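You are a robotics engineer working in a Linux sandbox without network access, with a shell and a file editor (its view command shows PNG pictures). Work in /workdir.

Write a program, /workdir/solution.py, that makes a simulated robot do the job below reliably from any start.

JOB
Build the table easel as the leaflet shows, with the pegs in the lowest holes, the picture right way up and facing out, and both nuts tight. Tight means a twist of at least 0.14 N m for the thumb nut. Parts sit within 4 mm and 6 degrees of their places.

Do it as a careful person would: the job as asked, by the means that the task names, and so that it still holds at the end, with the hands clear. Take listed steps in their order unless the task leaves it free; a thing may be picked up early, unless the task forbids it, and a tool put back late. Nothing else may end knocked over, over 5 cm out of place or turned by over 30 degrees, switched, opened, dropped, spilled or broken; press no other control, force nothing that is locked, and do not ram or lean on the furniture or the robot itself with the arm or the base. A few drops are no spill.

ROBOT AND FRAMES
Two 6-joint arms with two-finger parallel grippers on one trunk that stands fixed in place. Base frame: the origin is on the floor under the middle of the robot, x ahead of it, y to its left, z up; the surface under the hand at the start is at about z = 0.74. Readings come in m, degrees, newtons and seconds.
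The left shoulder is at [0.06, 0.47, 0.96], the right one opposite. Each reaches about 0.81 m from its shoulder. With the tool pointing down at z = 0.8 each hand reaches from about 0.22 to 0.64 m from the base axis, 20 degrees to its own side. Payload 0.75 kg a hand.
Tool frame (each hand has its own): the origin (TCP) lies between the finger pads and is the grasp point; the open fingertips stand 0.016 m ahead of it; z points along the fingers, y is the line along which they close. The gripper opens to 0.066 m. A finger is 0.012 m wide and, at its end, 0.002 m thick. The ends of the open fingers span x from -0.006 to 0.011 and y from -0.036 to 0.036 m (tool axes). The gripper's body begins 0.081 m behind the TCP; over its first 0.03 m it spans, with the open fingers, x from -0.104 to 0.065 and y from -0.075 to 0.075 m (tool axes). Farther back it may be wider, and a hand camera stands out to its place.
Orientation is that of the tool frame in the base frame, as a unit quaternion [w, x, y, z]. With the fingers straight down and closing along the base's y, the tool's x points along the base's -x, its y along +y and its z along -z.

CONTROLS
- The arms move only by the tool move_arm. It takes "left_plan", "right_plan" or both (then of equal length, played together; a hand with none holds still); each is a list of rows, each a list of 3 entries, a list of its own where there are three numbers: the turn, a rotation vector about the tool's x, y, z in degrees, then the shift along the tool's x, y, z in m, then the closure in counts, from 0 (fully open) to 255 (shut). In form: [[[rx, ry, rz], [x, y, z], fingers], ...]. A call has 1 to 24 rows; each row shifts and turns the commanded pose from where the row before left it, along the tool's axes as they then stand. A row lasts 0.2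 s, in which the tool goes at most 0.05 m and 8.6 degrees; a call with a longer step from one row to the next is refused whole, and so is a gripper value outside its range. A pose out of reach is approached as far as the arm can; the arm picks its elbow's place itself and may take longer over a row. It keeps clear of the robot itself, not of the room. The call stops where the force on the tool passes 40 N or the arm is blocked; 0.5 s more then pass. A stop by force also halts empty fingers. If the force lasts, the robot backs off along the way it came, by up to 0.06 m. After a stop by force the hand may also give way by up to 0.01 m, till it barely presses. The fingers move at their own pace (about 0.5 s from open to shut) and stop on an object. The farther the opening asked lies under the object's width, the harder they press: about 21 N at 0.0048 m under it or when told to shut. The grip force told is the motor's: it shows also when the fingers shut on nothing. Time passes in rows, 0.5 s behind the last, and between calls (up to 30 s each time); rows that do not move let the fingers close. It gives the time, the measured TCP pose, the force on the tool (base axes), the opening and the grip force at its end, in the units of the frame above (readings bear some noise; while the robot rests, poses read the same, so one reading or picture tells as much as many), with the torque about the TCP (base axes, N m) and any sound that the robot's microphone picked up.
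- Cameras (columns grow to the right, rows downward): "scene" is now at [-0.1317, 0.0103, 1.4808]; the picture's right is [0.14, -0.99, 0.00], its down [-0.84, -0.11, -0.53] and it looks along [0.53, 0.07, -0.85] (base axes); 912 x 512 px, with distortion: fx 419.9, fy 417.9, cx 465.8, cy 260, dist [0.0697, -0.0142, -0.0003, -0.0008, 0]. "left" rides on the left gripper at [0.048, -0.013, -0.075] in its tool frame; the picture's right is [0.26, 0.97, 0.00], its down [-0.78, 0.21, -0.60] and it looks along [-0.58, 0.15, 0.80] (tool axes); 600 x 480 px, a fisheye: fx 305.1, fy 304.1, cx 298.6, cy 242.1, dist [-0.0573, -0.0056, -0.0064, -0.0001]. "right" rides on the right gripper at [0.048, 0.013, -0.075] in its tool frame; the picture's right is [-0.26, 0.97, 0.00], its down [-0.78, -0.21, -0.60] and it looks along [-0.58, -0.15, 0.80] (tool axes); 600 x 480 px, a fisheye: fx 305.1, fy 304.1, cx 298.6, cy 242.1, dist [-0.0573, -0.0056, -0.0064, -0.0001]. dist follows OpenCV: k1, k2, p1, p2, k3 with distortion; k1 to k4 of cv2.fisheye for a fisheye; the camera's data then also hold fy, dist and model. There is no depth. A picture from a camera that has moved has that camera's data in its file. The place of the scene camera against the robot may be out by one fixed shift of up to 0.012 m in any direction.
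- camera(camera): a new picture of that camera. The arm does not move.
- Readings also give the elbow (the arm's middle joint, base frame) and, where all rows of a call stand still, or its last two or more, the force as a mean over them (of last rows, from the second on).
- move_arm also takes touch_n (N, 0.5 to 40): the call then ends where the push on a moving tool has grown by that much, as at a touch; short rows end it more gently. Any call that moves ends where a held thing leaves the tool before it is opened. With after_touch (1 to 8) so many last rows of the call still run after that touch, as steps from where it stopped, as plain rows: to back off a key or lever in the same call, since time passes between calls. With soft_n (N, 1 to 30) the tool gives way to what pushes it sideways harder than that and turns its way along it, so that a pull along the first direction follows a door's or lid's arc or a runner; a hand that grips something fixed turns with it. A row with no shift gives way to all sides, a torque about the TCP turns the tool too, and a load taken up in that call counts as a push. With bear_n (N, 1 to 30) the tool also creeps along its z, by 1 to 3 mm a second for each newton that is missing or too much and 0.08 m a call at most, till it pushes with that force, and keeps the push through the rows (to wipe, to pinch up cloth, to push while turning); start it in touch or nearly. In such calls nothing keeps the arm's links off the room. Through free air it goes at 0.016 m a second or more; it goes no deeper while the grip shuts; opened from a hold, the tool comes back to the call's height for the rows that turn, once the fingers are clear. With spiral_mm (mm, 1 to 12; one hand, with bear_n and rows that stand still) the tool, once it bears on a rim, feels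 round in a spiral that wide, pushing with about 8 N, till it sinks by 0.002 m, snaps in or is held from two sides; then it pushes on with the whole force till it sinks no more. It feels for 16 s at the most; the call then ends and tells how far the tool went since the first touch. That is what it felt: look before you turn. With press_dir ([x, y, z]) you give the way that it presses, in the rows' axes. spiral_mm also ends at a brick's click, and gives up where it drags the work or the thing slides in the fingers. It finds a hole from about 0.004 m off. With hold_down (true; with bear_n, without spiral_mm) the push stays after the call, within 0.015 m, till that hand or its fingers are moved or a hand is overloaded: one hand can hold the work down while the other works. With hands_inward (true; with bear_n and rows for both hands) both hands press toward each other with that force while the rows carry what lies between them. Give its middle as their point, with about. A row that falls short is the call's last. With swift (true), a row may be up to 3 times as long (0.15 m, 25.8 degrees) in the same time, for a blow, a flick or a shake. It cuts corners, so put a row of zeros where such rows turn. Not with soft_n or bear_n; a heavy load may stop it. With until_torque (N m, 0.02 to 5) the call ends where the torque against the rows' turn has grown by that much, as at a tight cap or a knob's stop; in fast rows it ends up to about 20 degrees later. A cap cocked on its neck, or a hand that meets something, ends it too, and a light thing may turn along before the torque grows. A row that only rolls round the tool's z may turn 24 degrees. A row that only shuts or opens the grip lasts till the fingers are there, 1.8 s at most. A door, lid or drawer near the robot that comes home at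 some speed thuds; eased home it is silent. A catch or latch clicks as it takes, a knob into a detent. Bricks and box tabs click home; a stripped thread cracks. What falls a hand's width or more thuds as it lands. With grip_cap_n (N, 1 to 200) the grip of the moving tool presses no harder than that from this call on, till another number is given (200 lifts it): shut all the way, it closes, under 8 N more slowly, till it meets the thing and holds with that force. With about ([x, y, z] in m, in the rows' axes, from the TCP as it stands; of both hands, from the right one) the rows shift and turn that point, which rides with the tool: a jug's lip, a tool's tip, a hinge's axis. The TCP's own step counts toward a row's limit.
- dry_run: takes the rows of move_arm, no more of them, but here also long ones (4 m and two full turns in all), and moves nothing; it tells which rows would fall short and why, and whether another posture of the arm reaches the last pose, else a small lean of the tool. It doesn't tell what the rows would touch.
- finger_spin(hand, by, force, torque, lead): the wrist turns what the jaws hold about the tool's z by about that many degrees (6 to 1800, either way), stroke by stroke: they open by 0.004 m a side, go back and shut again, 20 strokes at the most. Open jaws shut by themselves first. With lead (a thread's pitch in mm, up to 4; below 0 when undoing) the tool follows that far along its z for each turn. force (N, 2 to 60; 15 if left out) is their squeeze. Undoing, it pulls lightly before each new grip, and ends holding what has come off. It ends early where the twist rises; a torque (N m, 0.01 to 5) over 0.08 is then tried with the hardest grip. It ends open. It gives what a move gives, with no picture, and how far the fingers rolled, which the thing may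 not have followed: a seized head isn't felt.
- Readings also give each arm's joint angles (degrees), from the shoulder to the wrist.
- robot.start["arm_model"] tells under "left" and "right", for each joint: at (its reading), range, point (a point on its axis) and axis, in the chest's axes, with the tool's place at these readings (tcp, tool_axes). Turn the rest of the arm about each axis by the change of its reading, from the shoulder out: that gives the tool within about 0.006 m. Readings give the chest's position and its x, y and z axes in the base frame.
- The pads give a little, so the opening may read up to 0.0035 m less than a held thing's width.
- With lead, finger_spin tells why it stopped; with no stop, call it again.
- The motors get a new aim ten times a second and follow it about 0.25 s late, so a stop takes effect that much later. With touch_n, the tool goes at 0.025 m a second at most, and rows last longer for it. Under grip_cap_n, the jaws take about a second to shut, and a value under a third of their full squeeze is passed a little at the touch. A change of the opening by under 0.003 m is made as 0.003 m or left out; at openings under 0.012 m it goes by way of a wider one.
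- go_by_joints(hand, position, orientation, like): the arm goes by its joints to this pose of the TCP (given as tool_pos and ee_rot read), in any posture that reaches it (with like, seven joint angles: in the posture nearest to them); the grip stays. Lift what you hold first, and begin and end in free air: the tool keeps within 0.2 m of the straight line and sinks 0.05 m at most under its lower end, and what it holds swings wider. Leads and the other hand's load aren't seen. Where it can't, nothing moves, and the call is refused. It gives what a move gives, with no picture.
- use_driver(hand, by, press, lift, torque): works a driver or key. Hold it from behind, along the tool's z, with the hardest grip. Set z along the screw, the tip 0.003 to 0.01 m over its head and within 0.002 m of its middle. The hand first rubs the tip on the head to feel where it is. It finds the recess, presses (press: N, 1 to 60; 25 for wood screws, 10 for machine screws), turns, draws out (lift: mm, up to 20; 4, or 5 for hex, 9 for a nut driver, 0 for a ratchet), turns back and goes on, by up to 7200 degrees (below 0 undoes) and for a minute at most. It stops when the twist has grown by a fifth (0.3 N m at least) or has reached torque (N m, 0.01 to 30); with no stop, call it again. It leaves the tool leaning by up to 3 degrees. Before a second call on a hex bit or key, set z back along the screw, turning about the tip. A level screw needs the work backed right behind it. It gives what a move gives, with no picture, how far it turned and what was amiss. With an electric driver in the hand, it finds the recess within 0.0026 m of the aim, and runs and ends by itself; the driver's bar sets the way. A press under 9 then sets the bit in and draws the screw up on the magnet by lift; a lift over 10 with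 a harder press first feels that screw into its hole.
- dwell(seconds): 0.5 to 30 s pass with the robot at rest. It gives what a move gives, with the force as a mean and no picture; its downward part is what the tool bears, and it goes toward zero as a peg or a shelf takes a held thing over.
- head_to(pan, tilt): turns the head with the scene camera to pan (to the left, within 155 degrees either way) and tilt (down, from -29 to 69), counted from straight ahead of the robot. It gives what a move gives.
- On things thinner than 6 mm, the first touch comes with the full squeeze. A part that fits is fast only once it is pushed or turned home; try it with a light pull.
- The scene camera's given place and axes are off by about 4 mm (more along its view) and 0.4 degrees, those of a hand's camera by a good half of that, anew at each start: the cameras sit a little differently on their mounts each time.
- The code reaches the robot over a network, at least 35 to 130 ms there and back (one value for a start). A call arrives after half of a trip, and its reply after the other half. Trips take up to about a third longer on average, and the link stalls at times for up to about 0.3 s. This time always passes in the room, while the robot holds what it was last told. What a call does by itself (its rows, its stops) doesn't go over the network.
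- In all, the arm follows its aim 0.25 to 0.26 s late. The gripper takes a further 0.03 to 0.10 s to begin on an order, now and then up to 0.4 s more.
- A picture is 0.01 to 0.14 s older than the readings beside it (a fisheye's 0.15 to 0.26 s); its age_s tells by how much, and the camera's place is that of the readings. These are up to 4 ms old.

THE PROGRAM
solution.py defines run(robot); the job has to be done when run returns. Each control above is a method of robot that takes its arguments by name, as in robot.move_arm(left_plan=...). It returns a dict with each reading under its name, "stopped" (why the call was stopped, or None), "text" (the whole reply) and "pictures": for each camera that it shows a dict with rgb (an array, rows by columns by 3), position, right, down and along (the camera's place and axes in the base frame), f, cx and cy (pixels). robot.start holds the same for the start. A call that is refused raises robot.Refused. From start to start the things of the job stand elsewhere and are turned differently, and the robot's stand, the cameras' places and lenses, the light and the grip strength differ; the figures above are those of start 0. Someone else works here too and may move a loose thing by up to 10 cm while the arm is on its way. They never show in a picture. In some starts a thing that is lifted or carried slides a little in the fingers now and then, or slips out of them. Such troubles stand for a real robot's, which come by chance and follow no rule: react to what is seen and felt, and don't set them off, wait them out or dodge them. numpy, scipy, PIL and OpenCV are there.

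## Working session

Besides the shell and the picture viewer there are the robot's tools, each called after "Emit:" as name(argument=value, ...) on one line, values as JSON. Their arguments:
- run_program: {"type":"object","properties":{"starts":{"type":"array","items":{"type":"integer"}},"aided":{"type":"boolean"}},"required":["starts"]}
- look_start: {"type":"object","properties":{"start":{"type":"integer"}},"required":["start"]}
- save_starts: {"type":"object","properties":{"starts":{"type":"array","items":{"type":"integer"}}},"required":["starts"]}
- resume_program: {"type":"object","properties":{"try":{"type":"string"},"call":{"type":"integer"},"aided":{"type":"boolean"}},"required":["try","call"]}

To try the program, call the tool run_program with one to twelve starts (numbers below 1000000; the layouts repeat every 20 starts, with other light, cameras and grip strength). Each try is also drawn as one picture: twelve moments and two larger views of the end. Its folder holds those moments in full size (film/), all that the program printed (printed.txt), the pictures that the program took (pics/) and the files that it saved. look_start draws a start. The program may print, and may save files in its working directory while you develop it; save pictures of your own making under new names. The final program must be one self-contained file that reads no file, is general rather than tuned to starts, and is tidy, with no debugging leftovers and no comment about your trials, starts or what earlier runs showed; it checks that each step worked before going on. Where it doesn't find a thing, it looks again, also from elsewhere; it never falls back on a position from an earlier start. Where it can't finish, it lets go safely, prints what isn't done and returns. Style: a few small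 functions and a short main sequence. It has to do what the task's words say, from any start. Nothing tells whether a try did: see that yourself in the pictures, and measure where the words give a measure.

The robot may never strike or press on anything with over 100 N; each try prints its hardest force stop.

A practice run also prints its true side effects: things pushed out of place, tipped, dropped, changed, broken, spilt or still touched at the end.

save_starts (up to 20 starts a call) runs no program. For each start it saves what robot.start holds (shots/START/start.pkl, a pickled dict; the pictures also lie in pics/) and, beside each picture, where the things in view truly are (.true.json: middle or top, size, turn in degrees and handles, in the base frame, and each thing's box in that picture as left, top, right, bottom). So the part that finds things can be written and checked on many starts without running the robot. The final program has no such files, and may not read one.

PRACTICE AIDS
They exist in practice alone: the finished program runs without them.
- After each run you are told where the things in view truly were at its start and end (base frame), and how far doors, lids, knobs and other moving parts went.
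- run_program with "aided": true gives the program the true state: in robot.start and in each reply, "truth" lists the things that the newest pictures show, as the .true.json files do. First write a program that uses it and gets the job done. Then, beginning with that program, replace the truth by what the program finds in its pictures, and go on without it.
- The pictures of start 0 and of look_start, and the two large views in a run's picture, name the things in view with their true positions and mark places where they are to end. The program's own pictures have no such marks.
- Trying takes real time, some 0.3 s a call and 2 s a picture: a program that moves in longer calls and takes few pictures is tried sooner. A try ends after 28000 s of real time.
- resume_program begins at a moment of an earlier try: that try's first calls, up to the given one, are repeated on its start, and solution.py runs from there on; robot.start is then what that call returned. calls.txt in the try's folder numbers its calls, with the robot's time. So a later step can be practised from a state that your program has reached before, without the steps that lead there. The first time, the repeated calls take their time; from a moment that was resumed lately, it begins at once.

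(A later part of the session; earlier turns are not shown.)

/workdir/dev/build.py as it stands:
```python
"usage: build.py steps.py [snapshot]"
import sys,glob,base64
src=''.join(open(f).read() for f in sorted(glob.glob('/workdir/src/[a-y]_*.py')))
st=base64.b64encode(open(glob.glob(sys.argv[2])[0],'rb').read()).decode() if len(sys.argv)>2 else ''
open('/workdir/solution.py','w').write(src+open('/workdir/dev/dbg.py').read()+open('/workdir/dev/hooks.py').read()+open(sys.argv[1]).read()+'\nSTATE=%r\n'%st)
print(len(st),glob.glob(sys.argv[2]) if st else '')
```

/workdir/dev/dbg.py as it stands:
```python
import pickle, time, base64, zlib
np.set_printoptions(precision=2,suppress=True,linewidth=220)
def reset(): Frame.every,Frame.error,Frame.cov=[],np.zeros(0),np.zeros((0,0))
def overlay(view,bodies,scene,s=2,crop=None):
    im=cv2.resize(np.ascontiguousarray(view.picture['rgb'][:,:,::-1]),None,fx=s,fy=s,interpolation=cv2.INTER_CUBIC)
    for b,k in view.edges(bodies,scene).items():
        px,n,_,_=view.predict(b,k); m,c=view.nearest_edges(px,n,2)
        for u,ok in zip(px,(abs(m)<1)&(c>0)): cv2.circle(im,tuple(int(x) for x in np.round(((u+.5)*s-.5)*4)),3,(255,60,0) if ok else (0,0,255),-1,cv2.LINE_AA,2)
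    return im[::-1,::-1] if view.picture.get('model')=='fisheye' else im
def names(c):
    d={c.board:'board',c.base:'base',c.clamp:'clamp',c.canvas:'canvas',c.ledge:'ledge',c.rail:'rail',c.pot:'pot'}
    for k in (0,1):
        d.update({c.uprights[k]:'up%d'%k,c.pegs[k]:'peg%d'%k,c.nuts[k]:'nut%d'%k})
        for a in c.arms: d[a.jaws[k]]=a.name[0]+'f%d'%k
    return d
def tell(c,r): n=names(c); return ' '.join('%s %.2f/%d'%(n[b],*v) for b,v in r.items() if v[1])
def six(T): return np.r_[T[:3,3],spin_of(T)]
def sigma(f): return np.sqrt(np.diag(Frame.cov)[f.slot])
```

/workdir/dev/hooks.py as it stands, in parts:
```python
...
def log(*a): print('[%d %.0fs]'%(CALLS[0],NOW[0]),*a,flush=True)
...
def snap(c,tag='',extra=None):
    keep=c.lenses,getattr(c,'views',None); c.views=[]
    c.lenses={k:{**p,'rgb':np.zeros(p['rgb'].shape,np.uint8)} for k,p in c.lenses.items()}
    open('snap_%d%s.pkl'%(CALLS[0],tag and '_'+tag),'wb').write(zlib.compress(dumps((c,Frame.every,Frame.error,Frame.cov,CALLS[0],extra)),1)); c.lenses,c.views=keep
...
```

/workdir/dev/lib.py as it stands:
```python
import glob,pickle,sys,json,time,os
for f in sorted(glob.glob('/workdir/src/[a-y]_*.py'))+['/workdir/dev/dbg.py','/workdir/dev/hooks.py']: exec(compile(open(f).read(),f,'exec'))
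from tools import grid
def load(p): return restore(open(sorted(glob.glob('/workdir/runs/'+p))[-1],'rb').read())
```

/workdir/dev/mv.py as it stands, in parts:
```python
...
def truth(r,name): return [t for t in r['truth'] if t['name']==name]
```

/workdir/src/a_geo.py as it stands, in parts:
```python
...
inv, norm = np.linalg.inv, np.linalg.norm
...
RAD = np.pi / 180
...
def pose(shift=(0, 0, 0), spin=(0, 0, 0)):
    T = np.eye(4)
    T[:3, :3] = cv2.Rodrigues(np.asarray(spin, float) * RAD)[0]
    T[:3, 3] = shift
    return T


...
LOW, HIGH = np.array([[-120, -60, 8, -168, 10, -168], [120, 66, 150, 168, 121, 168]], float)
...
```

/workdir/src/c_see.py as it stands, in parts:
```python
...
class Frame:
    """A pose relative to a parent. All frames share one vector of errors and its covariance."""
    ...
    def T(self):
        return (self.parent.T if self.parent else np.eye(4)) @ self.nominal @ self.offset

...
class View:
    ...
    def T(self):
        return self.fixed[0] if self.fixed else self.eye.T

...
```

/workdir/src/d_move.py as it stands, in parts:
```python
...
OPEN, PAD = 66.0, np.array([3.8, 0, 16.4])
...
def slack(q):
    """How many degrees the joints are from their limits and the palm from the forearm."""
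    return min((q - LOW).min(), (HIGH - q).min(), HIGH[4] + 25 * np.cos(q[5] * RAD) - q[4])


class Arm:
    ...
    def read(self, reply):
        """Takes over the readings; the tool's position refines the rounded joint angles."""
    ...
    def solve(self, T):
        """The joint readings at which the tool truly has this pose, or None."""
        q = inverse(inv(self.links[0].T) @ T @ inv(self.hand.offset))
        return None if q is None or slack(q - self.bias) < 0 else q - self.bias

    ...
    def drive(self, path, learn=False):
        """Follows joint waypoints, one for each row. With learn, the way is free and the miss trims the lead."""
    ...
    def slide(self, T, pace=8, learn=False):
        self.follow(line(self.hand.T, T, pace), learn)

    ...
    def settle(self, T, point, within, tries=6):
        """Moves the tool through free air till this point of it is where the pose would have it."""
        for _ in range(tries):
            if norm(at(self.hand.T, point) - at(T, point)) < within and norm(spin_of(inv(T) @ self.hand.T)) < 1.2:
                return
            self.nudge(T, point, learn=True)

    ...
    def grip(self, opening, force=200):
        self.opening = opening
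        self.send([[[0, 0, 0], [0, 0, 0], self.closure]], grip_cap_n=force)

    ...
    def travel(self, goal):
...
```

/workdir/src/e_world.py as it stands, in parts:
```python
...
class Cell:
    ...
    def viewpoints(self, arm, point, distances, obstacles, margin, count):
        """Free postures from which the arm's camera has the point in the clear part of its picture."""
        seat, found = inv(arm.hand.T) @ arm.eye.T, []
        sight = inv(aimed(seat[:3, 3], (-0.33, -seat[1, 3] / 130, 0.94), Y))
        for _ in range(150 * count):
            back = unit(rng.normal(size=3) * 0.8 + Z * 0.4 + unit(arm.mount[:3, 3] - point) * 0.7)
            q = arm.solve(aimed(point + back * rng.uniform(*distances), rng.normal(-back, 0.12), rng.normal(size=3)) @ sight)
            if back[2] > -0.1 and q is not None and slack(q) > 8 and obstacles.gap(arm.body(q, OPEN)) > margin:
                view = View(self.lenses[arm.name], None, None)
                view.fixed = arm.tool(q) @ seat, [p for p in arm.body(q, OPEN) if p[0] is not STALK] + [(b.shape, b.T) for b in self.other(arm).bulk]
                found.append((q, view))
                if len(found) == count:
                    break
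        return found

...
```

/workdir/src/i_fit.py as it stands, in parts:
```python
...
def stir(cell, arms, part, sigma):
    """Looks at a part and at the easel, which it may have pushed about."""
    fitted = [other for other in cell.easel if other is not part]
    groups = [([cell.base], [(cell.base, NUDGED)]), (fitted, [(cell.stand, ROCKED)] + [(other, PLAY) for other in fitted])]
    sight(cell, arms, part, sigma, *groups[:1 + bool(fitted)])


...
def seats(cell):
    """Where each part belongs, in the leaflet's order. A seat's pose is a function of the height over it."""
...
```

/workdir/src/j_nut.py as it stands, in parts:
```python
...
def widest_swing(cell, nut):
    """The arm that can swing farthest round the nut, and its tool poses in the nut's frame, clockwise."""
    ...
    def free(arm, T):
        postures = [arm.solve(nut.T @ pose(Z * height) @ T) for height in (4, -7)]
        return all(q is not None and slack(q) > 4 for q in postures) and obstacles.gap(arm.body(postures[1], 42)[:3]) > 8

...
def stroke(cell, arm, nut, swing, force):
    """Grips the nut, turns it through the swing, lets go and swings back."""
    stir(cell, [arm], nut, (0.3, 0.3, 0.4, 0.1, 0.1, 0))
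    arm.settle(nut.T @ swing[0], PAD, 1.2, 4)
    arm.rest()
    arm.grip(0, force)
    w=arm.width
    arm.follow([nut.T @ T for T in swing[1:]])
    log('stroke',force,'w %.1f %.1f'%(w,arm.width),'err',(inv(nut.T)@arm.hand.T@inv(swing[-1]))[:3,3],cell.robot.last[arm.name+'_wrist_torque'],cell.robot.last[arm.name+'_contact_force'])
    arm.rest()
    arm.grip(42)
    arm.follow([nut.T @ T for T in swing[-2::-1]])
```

```bash
cd /workdir/dev; export OMP_NUM_THREADS=1; cat > m1.py <<'E'
from lib import *
M=pickle.load(open(glob.glob('/workdir/runs/%s/moves.pkl'%sys.argv[1])[0],'rb'))
for n,q0,path,aim,q,learn,held in M[int(sys.argv[2]):int(sys.argv[3])]:
    print(n[0],'q',q[:3].round(1),'want',path[-1]-q0,'miss',path[-1]-q,'lead',(aim-path[-1])[:3],'lag',aim-q,'L' if learn else '')
E
python m1.py 021_start5 6 62
```

```text
l q [-52.8  54.7  23.1] want [  2.03   7.29 -10.59  -1.54   0.81   4.13] miss [-0.04 -0.96  0.89  0.58 -0.37 -0.47] lead [ 0.14  0.11 -0.44] lag [ 0.1  -0.85  0.45  0.39 -0.46 -0.31] 
l q [-52.8  54.2  21.3] want [-0.06  0.   -1.84  0.12  1.28  0.41] miss [-0.04  0.15  1.21  0.22 -0.58 -0.79] lead [-0.1  -1.55 -0.46] lag [-0.13 -1.4   0.75  0.65 -0.67 -0.63] L
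l q [-53.   54.2  22.4] want [-0.04  0.    1.52  0.27 -0.74 -0.91] miss [ 0.16 -0.07  0.37 -0.22 -0.16  0.09] lead [-0.11 -1.56  0.47] lag [ 0.05 -1.63  0.85  0.29 -1.14 -0.28] L
l q [-53.   54.4  24.3] want [ 0.16  0.    0.24 -0.24 -0.09  0.14] miss [ 0.09 -0.14 -1.63 -0.16  1.22  0.54] lead [ 0.14 -1.61  0.73] lag [ 0.23 -1.75 -0.89 -0.34  0.15  0.42] L
l q [-52.8  54.   22.2] want [ 0.08  0.   -1.91 -0.2   1.37  0.65] miss [-0.05  0.36  0.16  0.62 -0.14 -0.25] lead [ 0.17 -1.54 -0.22] lag [ 0.12 -1.18 -0.06  0.36 -0.41 -0.1 ] L
l q [-27.2  57.4  22.1] want [  25.68    2.68   -1.02 -105.02    1.68  114.35] miss [ 0.14 -0.28 -0.19 -0.11  0.42  0.25] lead [ 0.16  0.11 -0.11] lag [ 0.29 -0.17 -0.3  -0.13  0.08 -0.07] 
l q [-52.8  55.4  22.1] want [ -25.68   -3.06   -1.65  104.89    0.16 -114.36] miss [-0.11 -0.77 -0.26  0.28  0.46 -0.16] lead [-0.05  0.13 -0.15] lag [-0.16 -0.64 -0.41  0.69  0.13 -0.11] 
l q [-52.6  55.9  20.9] want [-0.15  0.   -1.92 -0.04  1.43  0.52] miss [-0.19  0.18 -1.75  0.06  0.89  0.22] lead [-0.05 -1.62 -0.01] lag [-0.24 -1.44 -1.76  0.32  0.5   0.21] L
l q [-52.7  55.7  20.4] want [-0.19  0.   -1.38  0.11  0.71  0.07] miss [-0.06  0.14 -0.9  -0.07  0.53  0.17] lead [-0.13 -1.53 -0.46] lag [-0.2  -1.39 -1.36  0.31  0.49  0.04] L
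l q [-52.7  55.5  22. ] want [-0.06  0.   -0.61 -0.04  0.39  0.07] miss [-0.05  0.24 -2.19 -0.14  0.89  1.07] lead [-0.16 -1.5  -0.73] lag [-0.2  -1.26 -2.92  0.05  1.07  0.94] L
l q [-52.8  55.2  21.8] want [-0.04  0.   -1.71 -0.08  0.67  0.88] miss [ 0.04  0.28 -1.52 -0.18  0.56  0.68] lead [-0.17 -1.55 -0.84] lag [-0.14 -1.27 -2.36 -0.21  0.93  0.82] L
l q [-27.1  57.5  21.6] want [  25.74    3.42   -1.67 -104.69    1.3   112.86] miss [ 0.06  1.09 -2.49  0.22  0.48 -1.04] lead [ 0.15  0.14 -1.08] lag [ 0.21  1.23 -3.57  0.08  1.08 -1.37] 
l q [-52.8  56.8  19.2] want [ -25.68   -1.01   -4.27  104.67    0.27 -114.11] miss [ 0.05 -1.01  0.34 -0.22 -0.6  -0.31] lead [-0.16  0.16 -1.11] lag [-0.11 -0.85 -0.77  0.14  0.01  0.09] 
l q [-52.8  54.9  22. ] want [-0.05 -2.12  2.3  -0.22 -1.12 -0.68] miss [-0.05 -0.47  0.34  0.77  0.01 -0.28] lead [-0.17 -3.23  0.44] lag [-0.21 -3.7   0.78  0.67 -0.71 -0.64] L
l q [-53.   54.4  19.8] want [-0.06  0.   -0.63  0.63  0.51  0.09] miss [ 0.06  0.52  1.57  0.21 -1.02 -0.11] lead [-0.18 -1.59 -1.14] lag [-0.11 -1.07  0.44  0.56 -0.4  -0.2 ] L
l q [-52.6  54.9  23.9] want [ 0.08  0.06  2.52  0.35 -1.51 -0.47] miss [-0.24 -0.44 -1.57 -1.13  1.12  1.63] lead [0.15 0.18 0.47] lag [-0.09 -0.26 -1.11 -0.7   0.47  1.2 ] L
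l q [-52.8  53.6  22.8] want [-0.24 -0.43 -1.59 -1.13  1.13  1.63] miss [-0.07  0.85 -0.51 -0.03 -0.08 -0.07] lead [-0.15 -3.36 -0.82] lag [-0.22 -2.51 -1.33  0.07  0.26  0.31] L
l q [-27.   56.3  22.4] want [  25.79    3.55   -0.11 -105.33    0.73  114.8 ] miss [-0.06  0.53  0.17  0.17  0.22  0.  ] lead [ 0.06 -0.03 -0.95] lag [-0.01  0.5  -0.78  0.23  0.52 -0.15] 
l q [-52.9  54.2  23.3] want [ -25.91   -2.49    0.33  105.37   -0.49 -114.94] miss [-0.01  0.32 -1.17  0.27  0.51 -0.04] lead [-0.19  0.03 -1.07] lag [-0.2   0.35 -2.24  0.46  0.84  0.33] 
l q [-53.   54.7  20. ] want [-0.06  0.   -1.52  0.23  0.61  0.02] miss [-0.01  0.37  0.97  0.33 -0.69 -0.38] lead [-0.19 -1.49 -1.14] lag [-0.2  -1.12 -0.17  0.51 -0.33 -0.27] L
l q [-53.  55.  22.] want [-0.    0.    1.73  0.44 -1.08 -0.67] miss [ 0.02 -0.24 -0.25  0.33  0.11 -0.07] lead [-0.06 -1.51  0.18] lag [-0.04 -1.75 -0.07  0.64 -0.25 -0.22] L
l q [-53.   54.8  20.2] want [ 0.01  0.   -0.74  0.26  0.37  0.12] miss [-0.    0.16  1.04  0.26 -0.23 -0.88] lead [-0.07 -1.59 -0.66] lag [-0.08 -1.42  0.38  0.74 -0.19 -0.58] L
l q [-53.  55.  23.] want [ 0.    0.    1.38  0.31 -0.41 -1.01] miss [ 0.01 -0.19 -1.41 -0.29  0.8   0.49] lead [-0.06 -1.52  0.13] lag [-0.05 -1.71 -1.28  0.26  0.47  0.29] L
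l q [-27.3  56.6  24.4] want [  25.81    2.11   -0.92 -105.45    1.43  114.66] miss [ 0.19  0.61 -2.52 -0.33  0.84 -1.04] lead [ 0.07  0.04 -0.49] lag [ 0.26  0.65 -3.02 -0.29  0.83 -1.06] 
l q [-52.9  55.3  21.8] want [ -25.58   -2.39   -3.47  104.89    0.39 -116.18] miss [-0.06 -0.74  0.29  0.08 -0.14 -0.48] lead [-0.18  0.07 -0.56] lag [-0.24 -0.67 -0.27  0.5  -0.13 -0.35] 
l q [-52.6  52.7  26.4] want [ 0.2  -3.39  7.07  0.76 -3.09 -3.22] miss [-0.03  0.07 -0.26 -0.12  0.   -0.32] lead [ 0.07 -3.11  0.01] lag [ 0.04 -3.04 -0.25  0.33 -0.13 -0.38] L
l q [-52.6  52.5  27.4] want [-0.02  0.   -0.21 -0.13 -0.08 -0.32] miss [-0.06  0.14 -1.2   0.06  0.61  0.68] lead [-0.04 -1.51 -0.48] lag [-0.1  -1.37 -1.68  0.09  0.5   0.52] L
l q [-52.7  52.5  26.6] want [-0.06  0.   -0.92  0.1   0.45  0.58] miss [ 0.05  0.05 -0.08 -0.01 -0.03 -0.02] lead [-0.18 -1.51 -0.71] lag [-0.13 -1.46 -0.79  0.37 -0.03  0.08] L
l q [-27.1  57.3  23.1] want [  25.82    4.91   -4.74 -105.98    2.95  116.67] miss [ 0.22  0.11 -0.84 -0.07  0.55 -0.63] lead [ 0.06  0.07 -0.78] lag [ 0.28  0.18 -1.62 -0.03  0.55 -0.57] 
l q [-52.7  53.3  25.5] want [ -25.54   -3.9     0.75  105.35   -1.54 -116.99] miss [ 0.08 -0.03 -0.96  0.26  0.47 -0.19] lead [-0.16  0.02 -0.68] lag [-0.08 -0.01 -1.64  0.64  0.45 -0.12] 
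l q [-52.9  53.3  23.9] want [-0.12  0.   -0.8   0.44  0.06 -0.33] miss [-0.01 -0.04  0.39  0.14 -0.13 -0.23] lead [-0.16 -1.44 -0.87] lag [-0.17 -1.48 -0.48  0.5  -0.09 -0.12] L
l q [-52.9  53.3  24.6] want [-0.01  0.    0.32  0.14 -0.09 -0.2 ] miss [ 0.05  0.03 -0.35  0.04 -0.06 -0.3 ] lead [-0.03 -1.5  -0.09] lag [ 0.02 -1.47 -0.44  0.46  0.03 -0.34] L
l q [-52.9  53.2  23.5] want [ 0.05  0.   -0.27  0.05 -0.1  -0.34] miss [ 0.04  0.07  0.81  0.16 -0.61 -0.34] lead [ 0.07 -1.48 -0.61] lag [ 0.11 -1.41  0.2   0.32 -0.54 -0.49] L
l q [-52.9  53.2  23.5] want [ 0.04  0.    0.97  0.18 -0.7  -0.4 ] miss [ 0.01 -0.03  0.95  0.18 -0.7  -0.2 ] lead [ 0.09 -1.53 -0.12] lag [ 0.09 -1.56  0.83  0.63 -0.93 -0.54] L
l q [-27.1  56.5  23.3] want [  25.85    4.33   -3.63 -105.64    2.58  115.07] miss [ 0.04  0.87 -1.91 -0.04  0.97 -0.33] lead [ 0.09  0.08 -0.33] lag [ 0.13  0.94 -2.24 -0.04  0.94 -0.69] 
l q [-52.9  53.4  25.9] want [ -25.78   -3.36    0.99  104.86   -1.03 -115.12] miss [ 0.04 -0.08 -1.43 -0.14  0.76  0.28] lead [-0.16  0.1  -0.38] lag [-0.12  0.02 -1.81  0.35  0.76  0.42] 
l q [-53.   55.5  21.8] want [-0.04  1.79 -4.76 -0.8   2.06  1.65] miss [ 0.05 -0.11 -0.78 -0.    0.22  0.25] lead [-0.17  0.09 -0.35] lag [-0.11 -0.02 -1.13  0.01  0.21  0.36] L
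l q [-52.8  56.   20.9] want [ 0.05  0.   -1.06 -0.06  0.36  0.38] miss [-0.1  -0.51 -0.16 -0.05  0.09 -0.22] lead [ 0.1  -1.51 -0.59] lag [ 0.   -2.02 -0.74  0.25  0.16  0.01] L
l q [-52.9  56.6  16.5] want [-0.11  0.   -1.21 -0.2   0.61  0.19] miss [-0.01 -0.61  3.2   0.3  -1.26 -1.31] lead [-0.14 -1.51 -0.65] lag [-0.15 -2.11  2.54  0.29 -1.14 -1.17] L
l q [-52.9  56.8  19.1] want [-0.02  0.    1.9   0.1  -0.62 -0.8 ] miss [-0.01 -0.22 -0.72  0.01  0.46  0.3 ] lead [-0.02 -1.48  0.02] lag [-0.03 -1.7  -0.7   0.48  0.08 -0.05] L
l q [-27.5  57.8  22. ] want [  25.7     1.82    0.69 -104.3     0.59  112.32] miss [ 0.28  0.81 -2.41 -0.31  1.1  -0.78] lead [ 0.07  0.13 -0.52] lag [ 0.35  0.94 -2.93 -0.2   1.03 -1.07] 
l q [-52.9  57.   19.1] want [ -25.39   -1.93   -2.66  103.84    0.48 -113.51] miss [ 0.01 -1.4   1.05 -0.36 -0.23 -0.11] lead [-0.15  0.11 -0.47] lag [-0.13 -1.29  0.59  0.11 -0.32 -0.18] 
l q [-53.   54.   22.9] want [-0.07 -2.19  2.41 -0.09 -0.36 -0.65] miss [-0.01  0.54 -1.27 -0.    0.54  0.45] lead [-0.15 -3.09 -0.08] lag [-0.15 -2.55 -1.35  0.1   0.3   0.17] L
l q [-52.9  53.9  21.3] want [ 0.    0.   -0.1   0.18 -0.04 -0.02] miss [-0.04  0.07  1.5   0.2  -0.81 -0.62] lead [-0.05 -1.39 -0.37] lag [-0.08 -1.32  1.13  0.67 -0.84 -0.7 ] L
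l q [-52.9  54.1  22.6] want [-0.04  0.    1.66  0.23 -0.89 -0.69] miss [-0.02 -0.14  0.38 -0.08 -0.42 -0.09] lead [-0.15 -1.39 -0.34] lag [-0.16 -1.53  0.04  0.46 -0.44 -0.17] L
l q [-52.9  54.1  23. ] want [-0.02  0.    0.12 -0.11 -0.28  0.  ] miss [-0.01 -0.02 -0.28  0.19  0.04  0.  ] lead [-0.02 -1.35 -0.25] lag [-0.03 -1.37 -0.53  0.24 -0.13 -0.07] L
l q [-27.1  56.5  23.5] want [  25.86    2.91   -1.23 -105.46    1.32  114.51] miss [ 0.03  0.43 -1.42  0.04  0.62 -0.59] lead [ 0.07  0.12 -0.23] lag [ 0.1   0.56 -1.65  0.17  0.56 -0.72] 
l q [-53.   54.4  24.1] want [ -25.83   -2.63    0.67  104.69   -1.02 -114.61] miss [ 0.02 -0.27 -1.   -0.11  0.38  0.29] lead [-0.16  0.09 -0.17] lag [-0.14 -0.18 -1.17  0.38  0.31  0.24] 
l q [-53.   54.6  22.7] want [-0.02  0.   -1.67 -0.4   0.88  0.66] miss [-0.03  0.09 -0.78 -0.    0.08  0.06] lead [-0.02 -1.42 -0.09] lag [-0.05 -1.33 -0.87  0.14 -0.02 -0.02] L
l q [-53.   54.9  21.5] want [-0.02  0.   -0.59  0.02 -0.02 -0.01] miss [-0.01 -0.29  0.61  0.03 -0.23 -0.01] lead [-0.02 -1.35 -0.47] lag [-0.03 -1.64  0.14  0.3  -0.29 -0.06] L
l q [-27.2  55.3  25.7] want [  25.9     2.15    1.27 -105.6     0.01  115.74] miss [-0.    0.91 -1.74  0.2   1.03 -0.46] lead [ 0.08  0.16 -0.29] lag [ 0.08  1.07 -2.02  0.32  1.04 -0.62] 
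l q [-52.9  53.9  25.1] want [ -25.87   -0.49   -5.5   106.13    1.53 -116.78] miss [-0.11  0.62 -2.79 -0.17  1.42  0.72] lead [-0.16  0.16 -0.3 ] lag [-0.27  0.78 -3.1   0.29  1.45  0.75] 
l q [-53.1  55.   21.3] want [-0.13  0.   -0.36  0.32  0.08 -0.35] miss [-0.01 -0.06  0.07  0.1  -0.12 -0.35] lead [-0.15 -1.38 -0.18] lag [-0.16 -1.44 -0.11  0.57 -0.15 -0.48] L
l q [-27.5  56.8  24.1] want [  25.78    0.14    2.98 -104.87   -0.41  113.42] miss [ 0.26  0.23 -2.03 -0.37  1.08 -0.38] lead [ 0.08  0.11 -0.16] lag [ 0.34  0.34 -2.2  -0.28  1.02 -0.63] 
l q [-53.   54.1  24.9] want [ -25.59   -2.09   -2.4   104.84    0.56 -115.42] miss [-0.06  0.41 -2.5  -0.45  1.25  0.78] lead [-0.16  0.17 -0.28] lag [-0.22  0.58 -2.77  0.05  1.23  0.8 ] 
l q [-53.1  54.2  22.7] want [-0.    0.   -1.34 -0.42  0.79  0.39] miss [-0.    0.09 -0.36  0.09  0.07 -0.21] lead [-0.03 -1.37 -0.17] lag [-0.04 -1.28 -0.53  0.18  0.01 -0.21] L
```

```bash
cd /workdir; python - <<'E'
p='src/d_move.py'; s=open(p).read()
s=s.replace('''    """How many degrees the joints are from their limits and the palm from the forearm."""
    return min((q - LOW).min(), (HIGH - q).min(), HIGH[4] + 25 * np.cos(q[5] * RAD) - q[4])''','''    """How many degrees the joints are from their limits and the palm from the forearm. A straight elbow is unsteady."""
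    return min((q - LOW).min(), (HIGH - q).min(), HIGH[4] + 25 * np.cos(q[5] * RAD) - q[4], (q[2] - 14) / 5)''')
open(p,'w').write(s)
p='src/e_world.py'; s=open(p).read()
s=s.replace("slack(q) > 8 and","slack(q) > 4 and")
open(p,'w').write(s)
p='src/j_nut.py'; s=open(p).read()
s=s.replace("slack(q) > 4 for","slack(q) > 4.5 for").replace("[:25]","[:37]")
s=s.replace("arm.settle(nut.T @ swing[0], PAD, 1.2, 4)","arm.settle(nut.T @ swing[0], PAD, 1.5)\n    e0=(inv(nut.T)@arm.hand.T@inv(swing[0]))[:3,3]")
s=s.replace("'err',(inv","'err',e0,(inv")
open(p,'w').write(s)
E
cat > dev/s9.py <<'E'
def tr(c):
    t=c.robot.truth['left']
    return [(x['name'][-4:],(np.array(x['centre'])*1000).round().astype(int).tolist(),x['yaw'],x['tilt']) for x in (t['things'] if isinstance(t,dict) else t) if x['name'] in('thumb nut','easel base') and x['centre'][0]>.5]
def steps(cell):
    c=cell; arm,nut=cell.left,cell.nuts[1]; seat=seats(cell)[nut]
    arm.trim*=0
    arm,swing=widest_swing(c,nut); log(arm.name,len(swing),swing[0][:3,2])
    arm.grip(42); arm.drive([arm.q+(1,-2,8,0,0,0)]); arm.travel(arm.solve(nut.T@swing[0]@pose(-Z*30))); stir(c,[arm],nut,.5); arm.slide(nut.T@swing[0])
    n=0
    for k in range(26):
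        stroke(c,arm,nut,swing,8); m=(inv(seat.pose(0))@nut.T)[:3,3]; log(k,m,(inv(c.rail.T)@nut.T)[2,3]-12,'base',six(inv(c.board.T)@c.base.T)[[0,1,5]],Frame.error[c.stand.slot][2:],tr(c))
        snap(c,'k%d'%k,(swing,))
        n+=m[2]<.5
        if n>4: break
E
cd dev;  python build.py s9.py '../runs/021_start5/snap_976_end.pkl'
```

```text
463412 ['../runs/021_start5/snap_976_end.pkl']
```

Emit:
resume_program(try="021_start5", call=976, aided=true)

```text
start 5: the program ran to its end; ended at 1803 s after 232 calls; force stops 0; side effects: easel head is still touched; picture: runs/022_start5/film.png
truly, at the start (base frame, m): easel upright middle [0.478, 0.115, 0.769], turned -90.0 degrees; ledge peg middle [0.528, 0.293, 0.777], turned -90.0 degrees; easel upright middle [0.478, 0.165, 0.769], turned -90.0 degrees; ledge peg middle [0.528, 0.237, 0.777], turned -90.0 degrees; canvas ledge middle [0.393, -0.315, 0.761], turned -90.0 degrees; flower canvas middle [0.614, -0.315, 0.812], turned -90.0 degrees; canvas clamp bar middle [0.477, -0.315, 0.762], turned -90.0 degrees; easel head rail middle [0.549, -0.315, 0.764], turned -90.0 degrees; blue dipper pot middle [0.563, 0.367, 0.768], turned 116.0 degrees; thumb nut middle [0.361, 0.212, 0.756], turned 100.0 degrees; thumb nut middle [0.472, 0.294, 0.756], turned -156.0 degrees; easel base middle [0.519, -0.05, 0.776], turned -90.0 degrees; easel work board middle [0.489, -0.05, 0.764], turned -90.0 degrees
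truly, at the end (base frame, m): easel upright middle [0.555, -0.111, 0.897], turned -91.0 degrees; easel upright middle [0.556, 0.009, 0.897], turned 90.0 degrees; ledge peg middle [0.531, -0.111, 0.83], turned -87.0 degrees; canvas ledge middle [0.538, -0.051, 0.85], turned -91.0 degrees; flower canvas middle [0.543, -0.054, 0.917], turned -91.0 degrees; canvas clamp bar middle [0.56, -0.051, 0.983], turned -91.0 degrees; easel head rail middle [0.575, -0.052, 1.016], turned 89.0 degrees; blue dipper pot middle [0.444, -0.051, 0.779], turned 99.0 degrees; thumb nut middle [0.361, 0.212, 0.756], turned 100.0 degrees; thumb nut middle [0.576, 0.009, 1.029], turned 147.0 degrees; easel base middle [0.524, -0.051, 0.776], turned -91.0 degrees; easel work board middle [0.489, -0.05, 0.764], turned -90.0 degrees; easel leaflet middle [0.827, 0.133, 0.873], turned -102.0 degrees; painted red t-shirt middle [0.477, -0.666, 0.772], its own corners (two of the hem, then the upper outer ends) [[0.398, -0.67, 0.741], [0.47, -0.662, 0.741], [0.526, -0.764, 0.741], [0.422, -0.589, 0.741]], the middle of its top edge [0.561, -0.688, 0.745], 21% lying open; blue tray middle [0.749, -0.235, 0.752], turned -90.0 degrees
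 1030], 108.0, 9), ('base', [524, -51, 776], -91.0, 0)]
[1133 1694s] look ['l'] base 0.60 easel 0.91 nut1 0.91
[1137 1701s] stroke 8 w 27.4 27.4 err [-0.51 -0.09  0.74] [ 1.11 -0.09 -2.05] [0.01, -0.15, 0.19] [-14.2, 6.5, 1.2]
[1140 1707s] 14 [-0.13  0.01  0.63] 0.9493372899830774 base [34.15 -3.21 -0.19] [-0.04 -0.12  0.8  -0.56] [(' nut', [576, 8, 1030], 41.0, 9), ('base', [524, -51, 776], -91.0, 0)]
[1142 1708s] look ['l'] base 0.60 easel 0.90 nut1 0.89
[1148 1717s] stroke 8 w 27.0 27.0 err [0.5  0.33 0.24] [ 0.83  0.67 -1.81] [-0.01, -0.12, 0.2] [-13.4, 6.6, 0.9]
[1151 1722s] 15 [-0.1   0.06  0.53] 0.8515284762065676 base [34.17 -3.37 -0.18] [-0.03 -0.15  0.8  -0.56] [(' nut', [576, 8, 1030], -23.0, 9), ('base', [524, -51, 776], -91.0, 0)]
[1153 1723s] look ['l'] base 0.60 easel 0.92 nut1 0.85
[1157 1731s] stroke 8 w 27.0 25.5 err [ 0.24  0.31 -0.77] [ 0.6  -0.12 -0.44] [-0.03, -0.16, 0.18] [-13.5, 7.1, 0.6]
[1160 1736s] 16 [0.2  0.09 0.35] 0.6807870487787113 base [34.24 -2.81 -0.22] [-0.03 -0.09  0.76 -0.57] [(' nut', [576, 9, 1030], -89.0, 9), ('base', [524, -51, 776], -91.0, 0)]
[1162 1737s] look ['l'] base 0.60 easel 0.93 nut1 0.85
[1168 1746s] stroke 8 w 27.4 27.4 err [-0.36 -0.01  0.58] [ 0.71  0.42 -0.59] [-0.06, -0.07, 0.21] [-13.4, 6.5, 2.1]
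[1171 1751s] 17 [0.19 0.09 0.25] 0.5631289811660736 base [33.96 -2.92 -0.17] [-0.07 -0.17  0.77 -0.57] [(' nut', [576, 9, 1029], -143.0, 9), ('base', [524, -51, 776], -91.0, 0)]
[1173 1752s] look ['l'] base 0.60 easel 0.92 nut1 0.83
[1182 1764s] stroke 8 w 27.0 27.4 err [-1.35 -0.25  0.7 ] [-0.95 -2.09 -2.13] [0.0, -0.03, 0.31] [-12.6, 3.6, 1.5]
[1185 1769s] 18 [0.2  0.03 0.14] 0.4349728992156088 base [34.04 -2.61 -0.11] [-0.09 -0.19  0.73 -0.55] [(' nut', [576, 9, 1029], 157.0, 9), ('base', [524, -51, 776], -91.0, 0)]
[1187 1770s] look ['l'] base 0.60 easel 0.90 nut1 0.84
[1196 1782s] stroke 8 w 25.5 27.0 err [-0.2   0.12 -0.29] [-0.47 -2.02 -3.81] [-0.04, -0.07, 0.33] [-14.1, 5.5, 1.2]
[1199 1788s] 19 [0.4  0.05 0.09] 0.40035809161713587 base [33.81 -1.86 -0.28] [-0.08 -0.1   0.73 -0.57] [(' nut', [576, 9, 1029], 147.0, 9), ('base', [524, -51, 776], -91.0, 0)]
[1201 1789s] look ['l'] base 0.60 easel 0.91 nut1 0.83
[1205 1797s] stroke 8 w 25.5 27.0 err [-0.2  -0.17  0.47] [-0.41 -1.45 -4.75] [-0.01, -0.14, 0.34] [-13.8, 5.0, 0.6]
[1208 1802s] 20 [0.51 0.01 0.02] 0.38416204958389244 base [33.72 -1.85 -0.2 ] [-0.11 -0.11  0.8  -0.54] [(' nut', [576, 9, 1029], 147.0, 9), ('base', [524, -51, 776], -91.0, 0)]
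```

```bash
cd /workdir; cat runs/022_start5/printed.txt | grep -v look| cut -c1-220 | head -130
```

```text
[976 0s] left 14 [ 0.9  -0.16 -0.41]
[990 1490s] stroke 8 w 27.4 27.4 err [-0.57 -0.47  0.78] [ 0.75  0.26 -1.86] [-0.05, -0.14, 0.21] [-13.4, 5.8, 2.2]
[993 1496s] 0 [-0.43  0.18  3.11] 3.343580102874512 base [34.81 -2.1   0.01] [ 0.66 -0.12  0.58 -0.62] [(' nut', [577, 9, 1032], -149.0, 9), ('base', [524, -51, 776], -91.0, 0)]
[1002 1507s] stroke 8 w 25.8 25.5 err [-0.04 -0.06  0.  ] [ 0.72  0.35 -3.51] [0.06, -0.12, 0.22] [-14.5, 7.4, 0.1]
[1005 1512s] 1 [-0.59  0.07  2.91] 3.1650225264252185 base [34.4  -2.11  0.07] [ 0.53 -0.09  0.71 -0.58] [(' nut', [577, 8, 1032], 146.0, 9), ('base', [524, -51, 776], -91.0, 0)]
[1011 1520s] stroke 8 w 27.7 27.7 err [-1.11  0.35 -0.33] [ 0.97  0.68 -4.58] [-0.02, -0.19, 0.19] [-13.3, 6.1, 0.6]
[1014 1526s] 2 [-0.51 -0.03  2.83] 3.201474057064388 base [33.59 -1.93 -0.06] [ 0.4  -0.04  0.88 -0.61] [(' nut', [577, 9, 1032], 82.0, 9), ('base', [524, -51, 776], -91.0, 0)]
[1025 1538s] stroke 8 w 26.2 25.8 err [-0.86  0.27 -2.32] [ 0.76  0.05 -0.98] [-0.07, -0.12, 0.2] [-13.4, 6.4, 1.6]
[1028 1544s] 3 [-0.53  0.01  2.46] 2.867380170284605 base [33.28 -1.71  0.05] [ 0.33 -0.01  0.93 -0.56] [(' nut', [577, 9, 1032], 18.0, 9), ('base', [524, -51, 776], -91.0, 0)]
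[1034 1552s] stroke 8 w 27.4 27.4 err [-0.34 -0.07 -0.24] [0.98 0.11 0.13] [-0.02, -0.12, 0.19] [-12.2, 5.5, 1.3]
[1037 1558s] 4 [-0.66  0.03  2.29] 2.663892048245316 base [33.47 -2.45 -0.07] [ 0.26 -0.01  0.84 -0.6 ] [(' nut', [577, 8, 1032], -53.0, 9), ('base', [524, -51, 776], -91.0, 0)]
[1046 1569s] stroke 8 w 26.2 26.2 err [-0.14  0.09  0.25] [ 0.87  0.86 -0.33] [-0.03, -0.08, 0.23] [-11.8, 6.9, 1.4]
[1049 1574s] 5 [-0.64  0.08  2.1 ] 2.465612538019286 base [33.54 -2.31 -0.01] [ 0.19 -0.    0.88 -0.57] [(' nut', [577, 8, 1031], -116.0, 9), ('base', [524, -51, 776], -91.0, 0)]
[1056 1584s] stroke 8 w 27.4 25.8 err [-0.45 -0.28  0.18] [ 1.34  0.45 -1.62] [-0.01, -0.15, 0.23] [-13.2, 6.5, 0.7]
[1059 1589s] 6 [-0.5   0.03  2.03] 2.3359893534136518 base [33.55 -2.4  -0.04] [ 0.17 -0.09  0.87 -0.59] [(' nut', [577, 8, 1031], 177.0, 9), ('base', [524, -51, 776], -91.0, 0)]
[1065 1597s] stroke 8 w 27.7 27.7 err [ 0.16  0.02 -0.26] [ 1.55 -0.32 -1.02] [-0.06, -0.12, 0.17] [-12.7, 6.5, 0.9]
[1068 1602s] 7 [-0.58  0.11  1.96] 2.4259708672302622 base [33.98 -2.24 -0.13] [ 0.28 -0.11  0.83 -0.63] [(' nut', [577, 9, 1031], 127.0, 9), ('base', [524, -51, 776], -91.0, 0)]
[1075 1612s] stroke 8 w 26.2 26.2 err [-0.06  0.29 -0.51] [ 1.    0.02 -1.28] [-0.01, -0.07, 0.17] [-12.8, 6.5, 1.4]
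[1078 1617s] 8 [-0.57  0.14  1.63] 2.0473856355311 base [33.34 -1.54 -0.08] [ 0.21 -0.03  0.93 -0.59] [(' nut', [577, 9, 1031], 64.0, 9), ('base', [524, -51, 776], -91.0, 0)]
[1088 1629s] stroke 8 w 27.4 27.4 err [-0.11  0.27 -0.58] [ 1.06  0.1  -1.55] [-0.01, -0.15, 0.17] [-12.8, 5.4, 1.3]
[1091 1634s] 9 [-0.44  0.05  1.35] 1.7988877220248014 base [33.17 -1.79 -0.01] [ 0.16 -0.06  0.99 -0.57] [(' nut', [577, 9, 1031], -4.0, 9), ('base', [524, -51, 776], -91.0, 0)]
[1098 1643s] stroke 8 w 27.0 27.0 err [0.34 0.57 1.32] [1.38 0.16 0.07] [0.0, -0.16, 0.21] [-12.0, 6.9, 2.6]
[1101 1649s] 10 [-0.39 -0.11  1.2 ] 1.6631364396594108 base [32.7  -1.52 -0.04] [ 0.13  0.02  1.05 -0.55] [(' nut', [577, 9, 1031], -68.0, 9), ('base', [524, -51, 776], -91.0, 0)]
[1110 1660s] stroke 8 w 27.0 25.5 err [ 0.2   0.39 -0.9 ] [ 0.42 -0.39 -1.58] [-0.05, -0.11, 0.22] [-13.2, 6.8, 0.0]
[1113 1665s] 11 [-0.37 -0.1   1.15] 1.5219226138112845 base [32.95 -2.02 -0.14] [ 0.1  -0.05  0.98 -0.56] [(' nut', [577, 9, 1030], -133.0, 9), ('base', [524, -51, 776], -91.0, 0)]
[1119 1673s] stroke 8 w 27.4 27.4 err [-0.98 -0.17  0.99] [ 0.92 -0.06 -0.88] [-0.02, -0.15, 0.19] [-12.3, 6.9, 0.8]
[1122 1679s] 12 [-0.31 -0.23  0.89] 1.2841089410298991 base [32.97 -2.97 -0.22] [ 0.05 -0.04  0.95 -0.56] [(' nut', [577, 7, 1030], 172.0, 9), ('base', [524, -51, 776], -91.0, 0)]
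[1128 1687s] stroke 8 w 26.2 26.2 err [0.16 0.09 0.51] [ 1.57 -0.18 -1.06] [-0.02, -0.11, 0.2] [-14.0, 6.6, 1.4]
[1131 1693s] 13 [-0.2  -0.23  0.74] 1.1452358481192277 base [33.18 -2.81 -0.12] [ 0.03  0.    0.94 -0.51] [(' nut', [576, 7, 1030], 108.0, 9), ('base', [524, -51, 776], -91.0, 0)]
[1137 1701s] stroke 8 w 27.4 27.4 err [-0.51 -0.09  0.74] [ 1.11 -0.09 -2.05] [0.01, -0.15, 0.19] [-14.2, 6.5, 1.2]
[1140 1707s] 14 [-0.13  0.01  0.63] 0.9493372899830774 base [34.15 -3.21 -0.19] [-0.04 -0.12  0.8  -0.56] [(' nut', [576, 8, 1030], 41.0, 9), ('base', [524, -51, 776], -91.0, 0)]
[1148 1717s] stroke 8 w 27.0 27.0 err [0.5  0.33 0.24] [ 0.83  0.67 -1.81] [-0.01, -0.12, 0.2] [-13.4, 6.6, 0.9]
[1151 1722s] 15 [-0.1   0.06  0.53] 0.8515284762065676 base [34.17 -3.37 -0.18] [-0.03 -0.15  0.8  -0.56] [(' nut', [576, 8, 1030], -23.0, 9), ('base', [524, -51, 776], -91.0, 0)]
[1157 1731s] stroke 8 w 27.0 25.5 err [ 0.24  0.31 -0.77] [ 0.6  -0.12 -0.44] [-0.03, -0.16, 0.18] [-13.5, 7.1, 0.6]
[1160 1736s] 16 [0.2  0.09 0.35] 0.6807870487787113 base [34.24 -2.81 -0.22] [-0.03 -0.09  0.76 -0.57] [(' nut', [576, 9, 1030], -89.0, 9), ('base', [524, -51, 776], -91.0, 0)]
[1168 1746s] stroke 8 w 27.4 27.4 err [-0.36 -0.01  0.58] [ 0.71  0.42 -0.59] [-0.06, -0.07, 0.21] [-13.4, 6.5, 2.1]
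[1171 1751s] 17 [0.19 0.09 0.25] 0.5631289811660736 base [33.96 -2.92 -0.17] [-0.07 -0.17  0.77 -0.57] [(' nut', [576, 9, 1029], -143.0, 9), ('base', [524, -51, 776], -91.0, 0)]
[1182 1764s] stroke 8 w 27.0 27.4 err [-1.35 -0.25  0.7 ] [-0.95 -2.09 -2.13] [0.0, -0.03, 0.31] [-12.6, 3.6, 1.5]
[1185 1769s] 18 [0.2  0.03 0.14] 0.4349728992156088 base [34.04 -2.61 -0.11] [-0.09 -0.19  0.73 -0.55] [(' nut', [576, 9, 1029], 157.0, 9), ('base', [524, -51, 776], -91.0, 0)]
[1196 1782s] stroke 8 w 25.5 27.0 err [-0.2   0.12 -0.29] [-0.47 -2.02 -3.81] [-0.04, -0.07, 0.33] [-14.1, 5.5, 1.2]
[1199 1788s] 19 [0.4  0.05 0.09] 0.40035809161713587 base [33.81 -1.86 -0.28] [-0.08 -0.1   0.73 -0.57] [(' nut', [576, 9, 1029], 147.0, 9), ('base', [524, -51, 776], -91.0, 0)]
[1205 1797s] stroke 8 w 25.5 27.0 err [-0.2  -0.17  0.47] [-0.41 -1.45 -4.75] [-0.01, -0.14, 0.34] [-13.8, 5.0, 0.6]
[1208 1802s] 20 [0.51 0.01 0.02] 0.38416204958389244 base [33.72 -1.85 -0.2 ] [-0.11 -0.11  0.8  -0.54] [(' nut', [576, 9, 1029], 147.0, 9), ('base', [524, -51, 776], -91.0, 0)]
```

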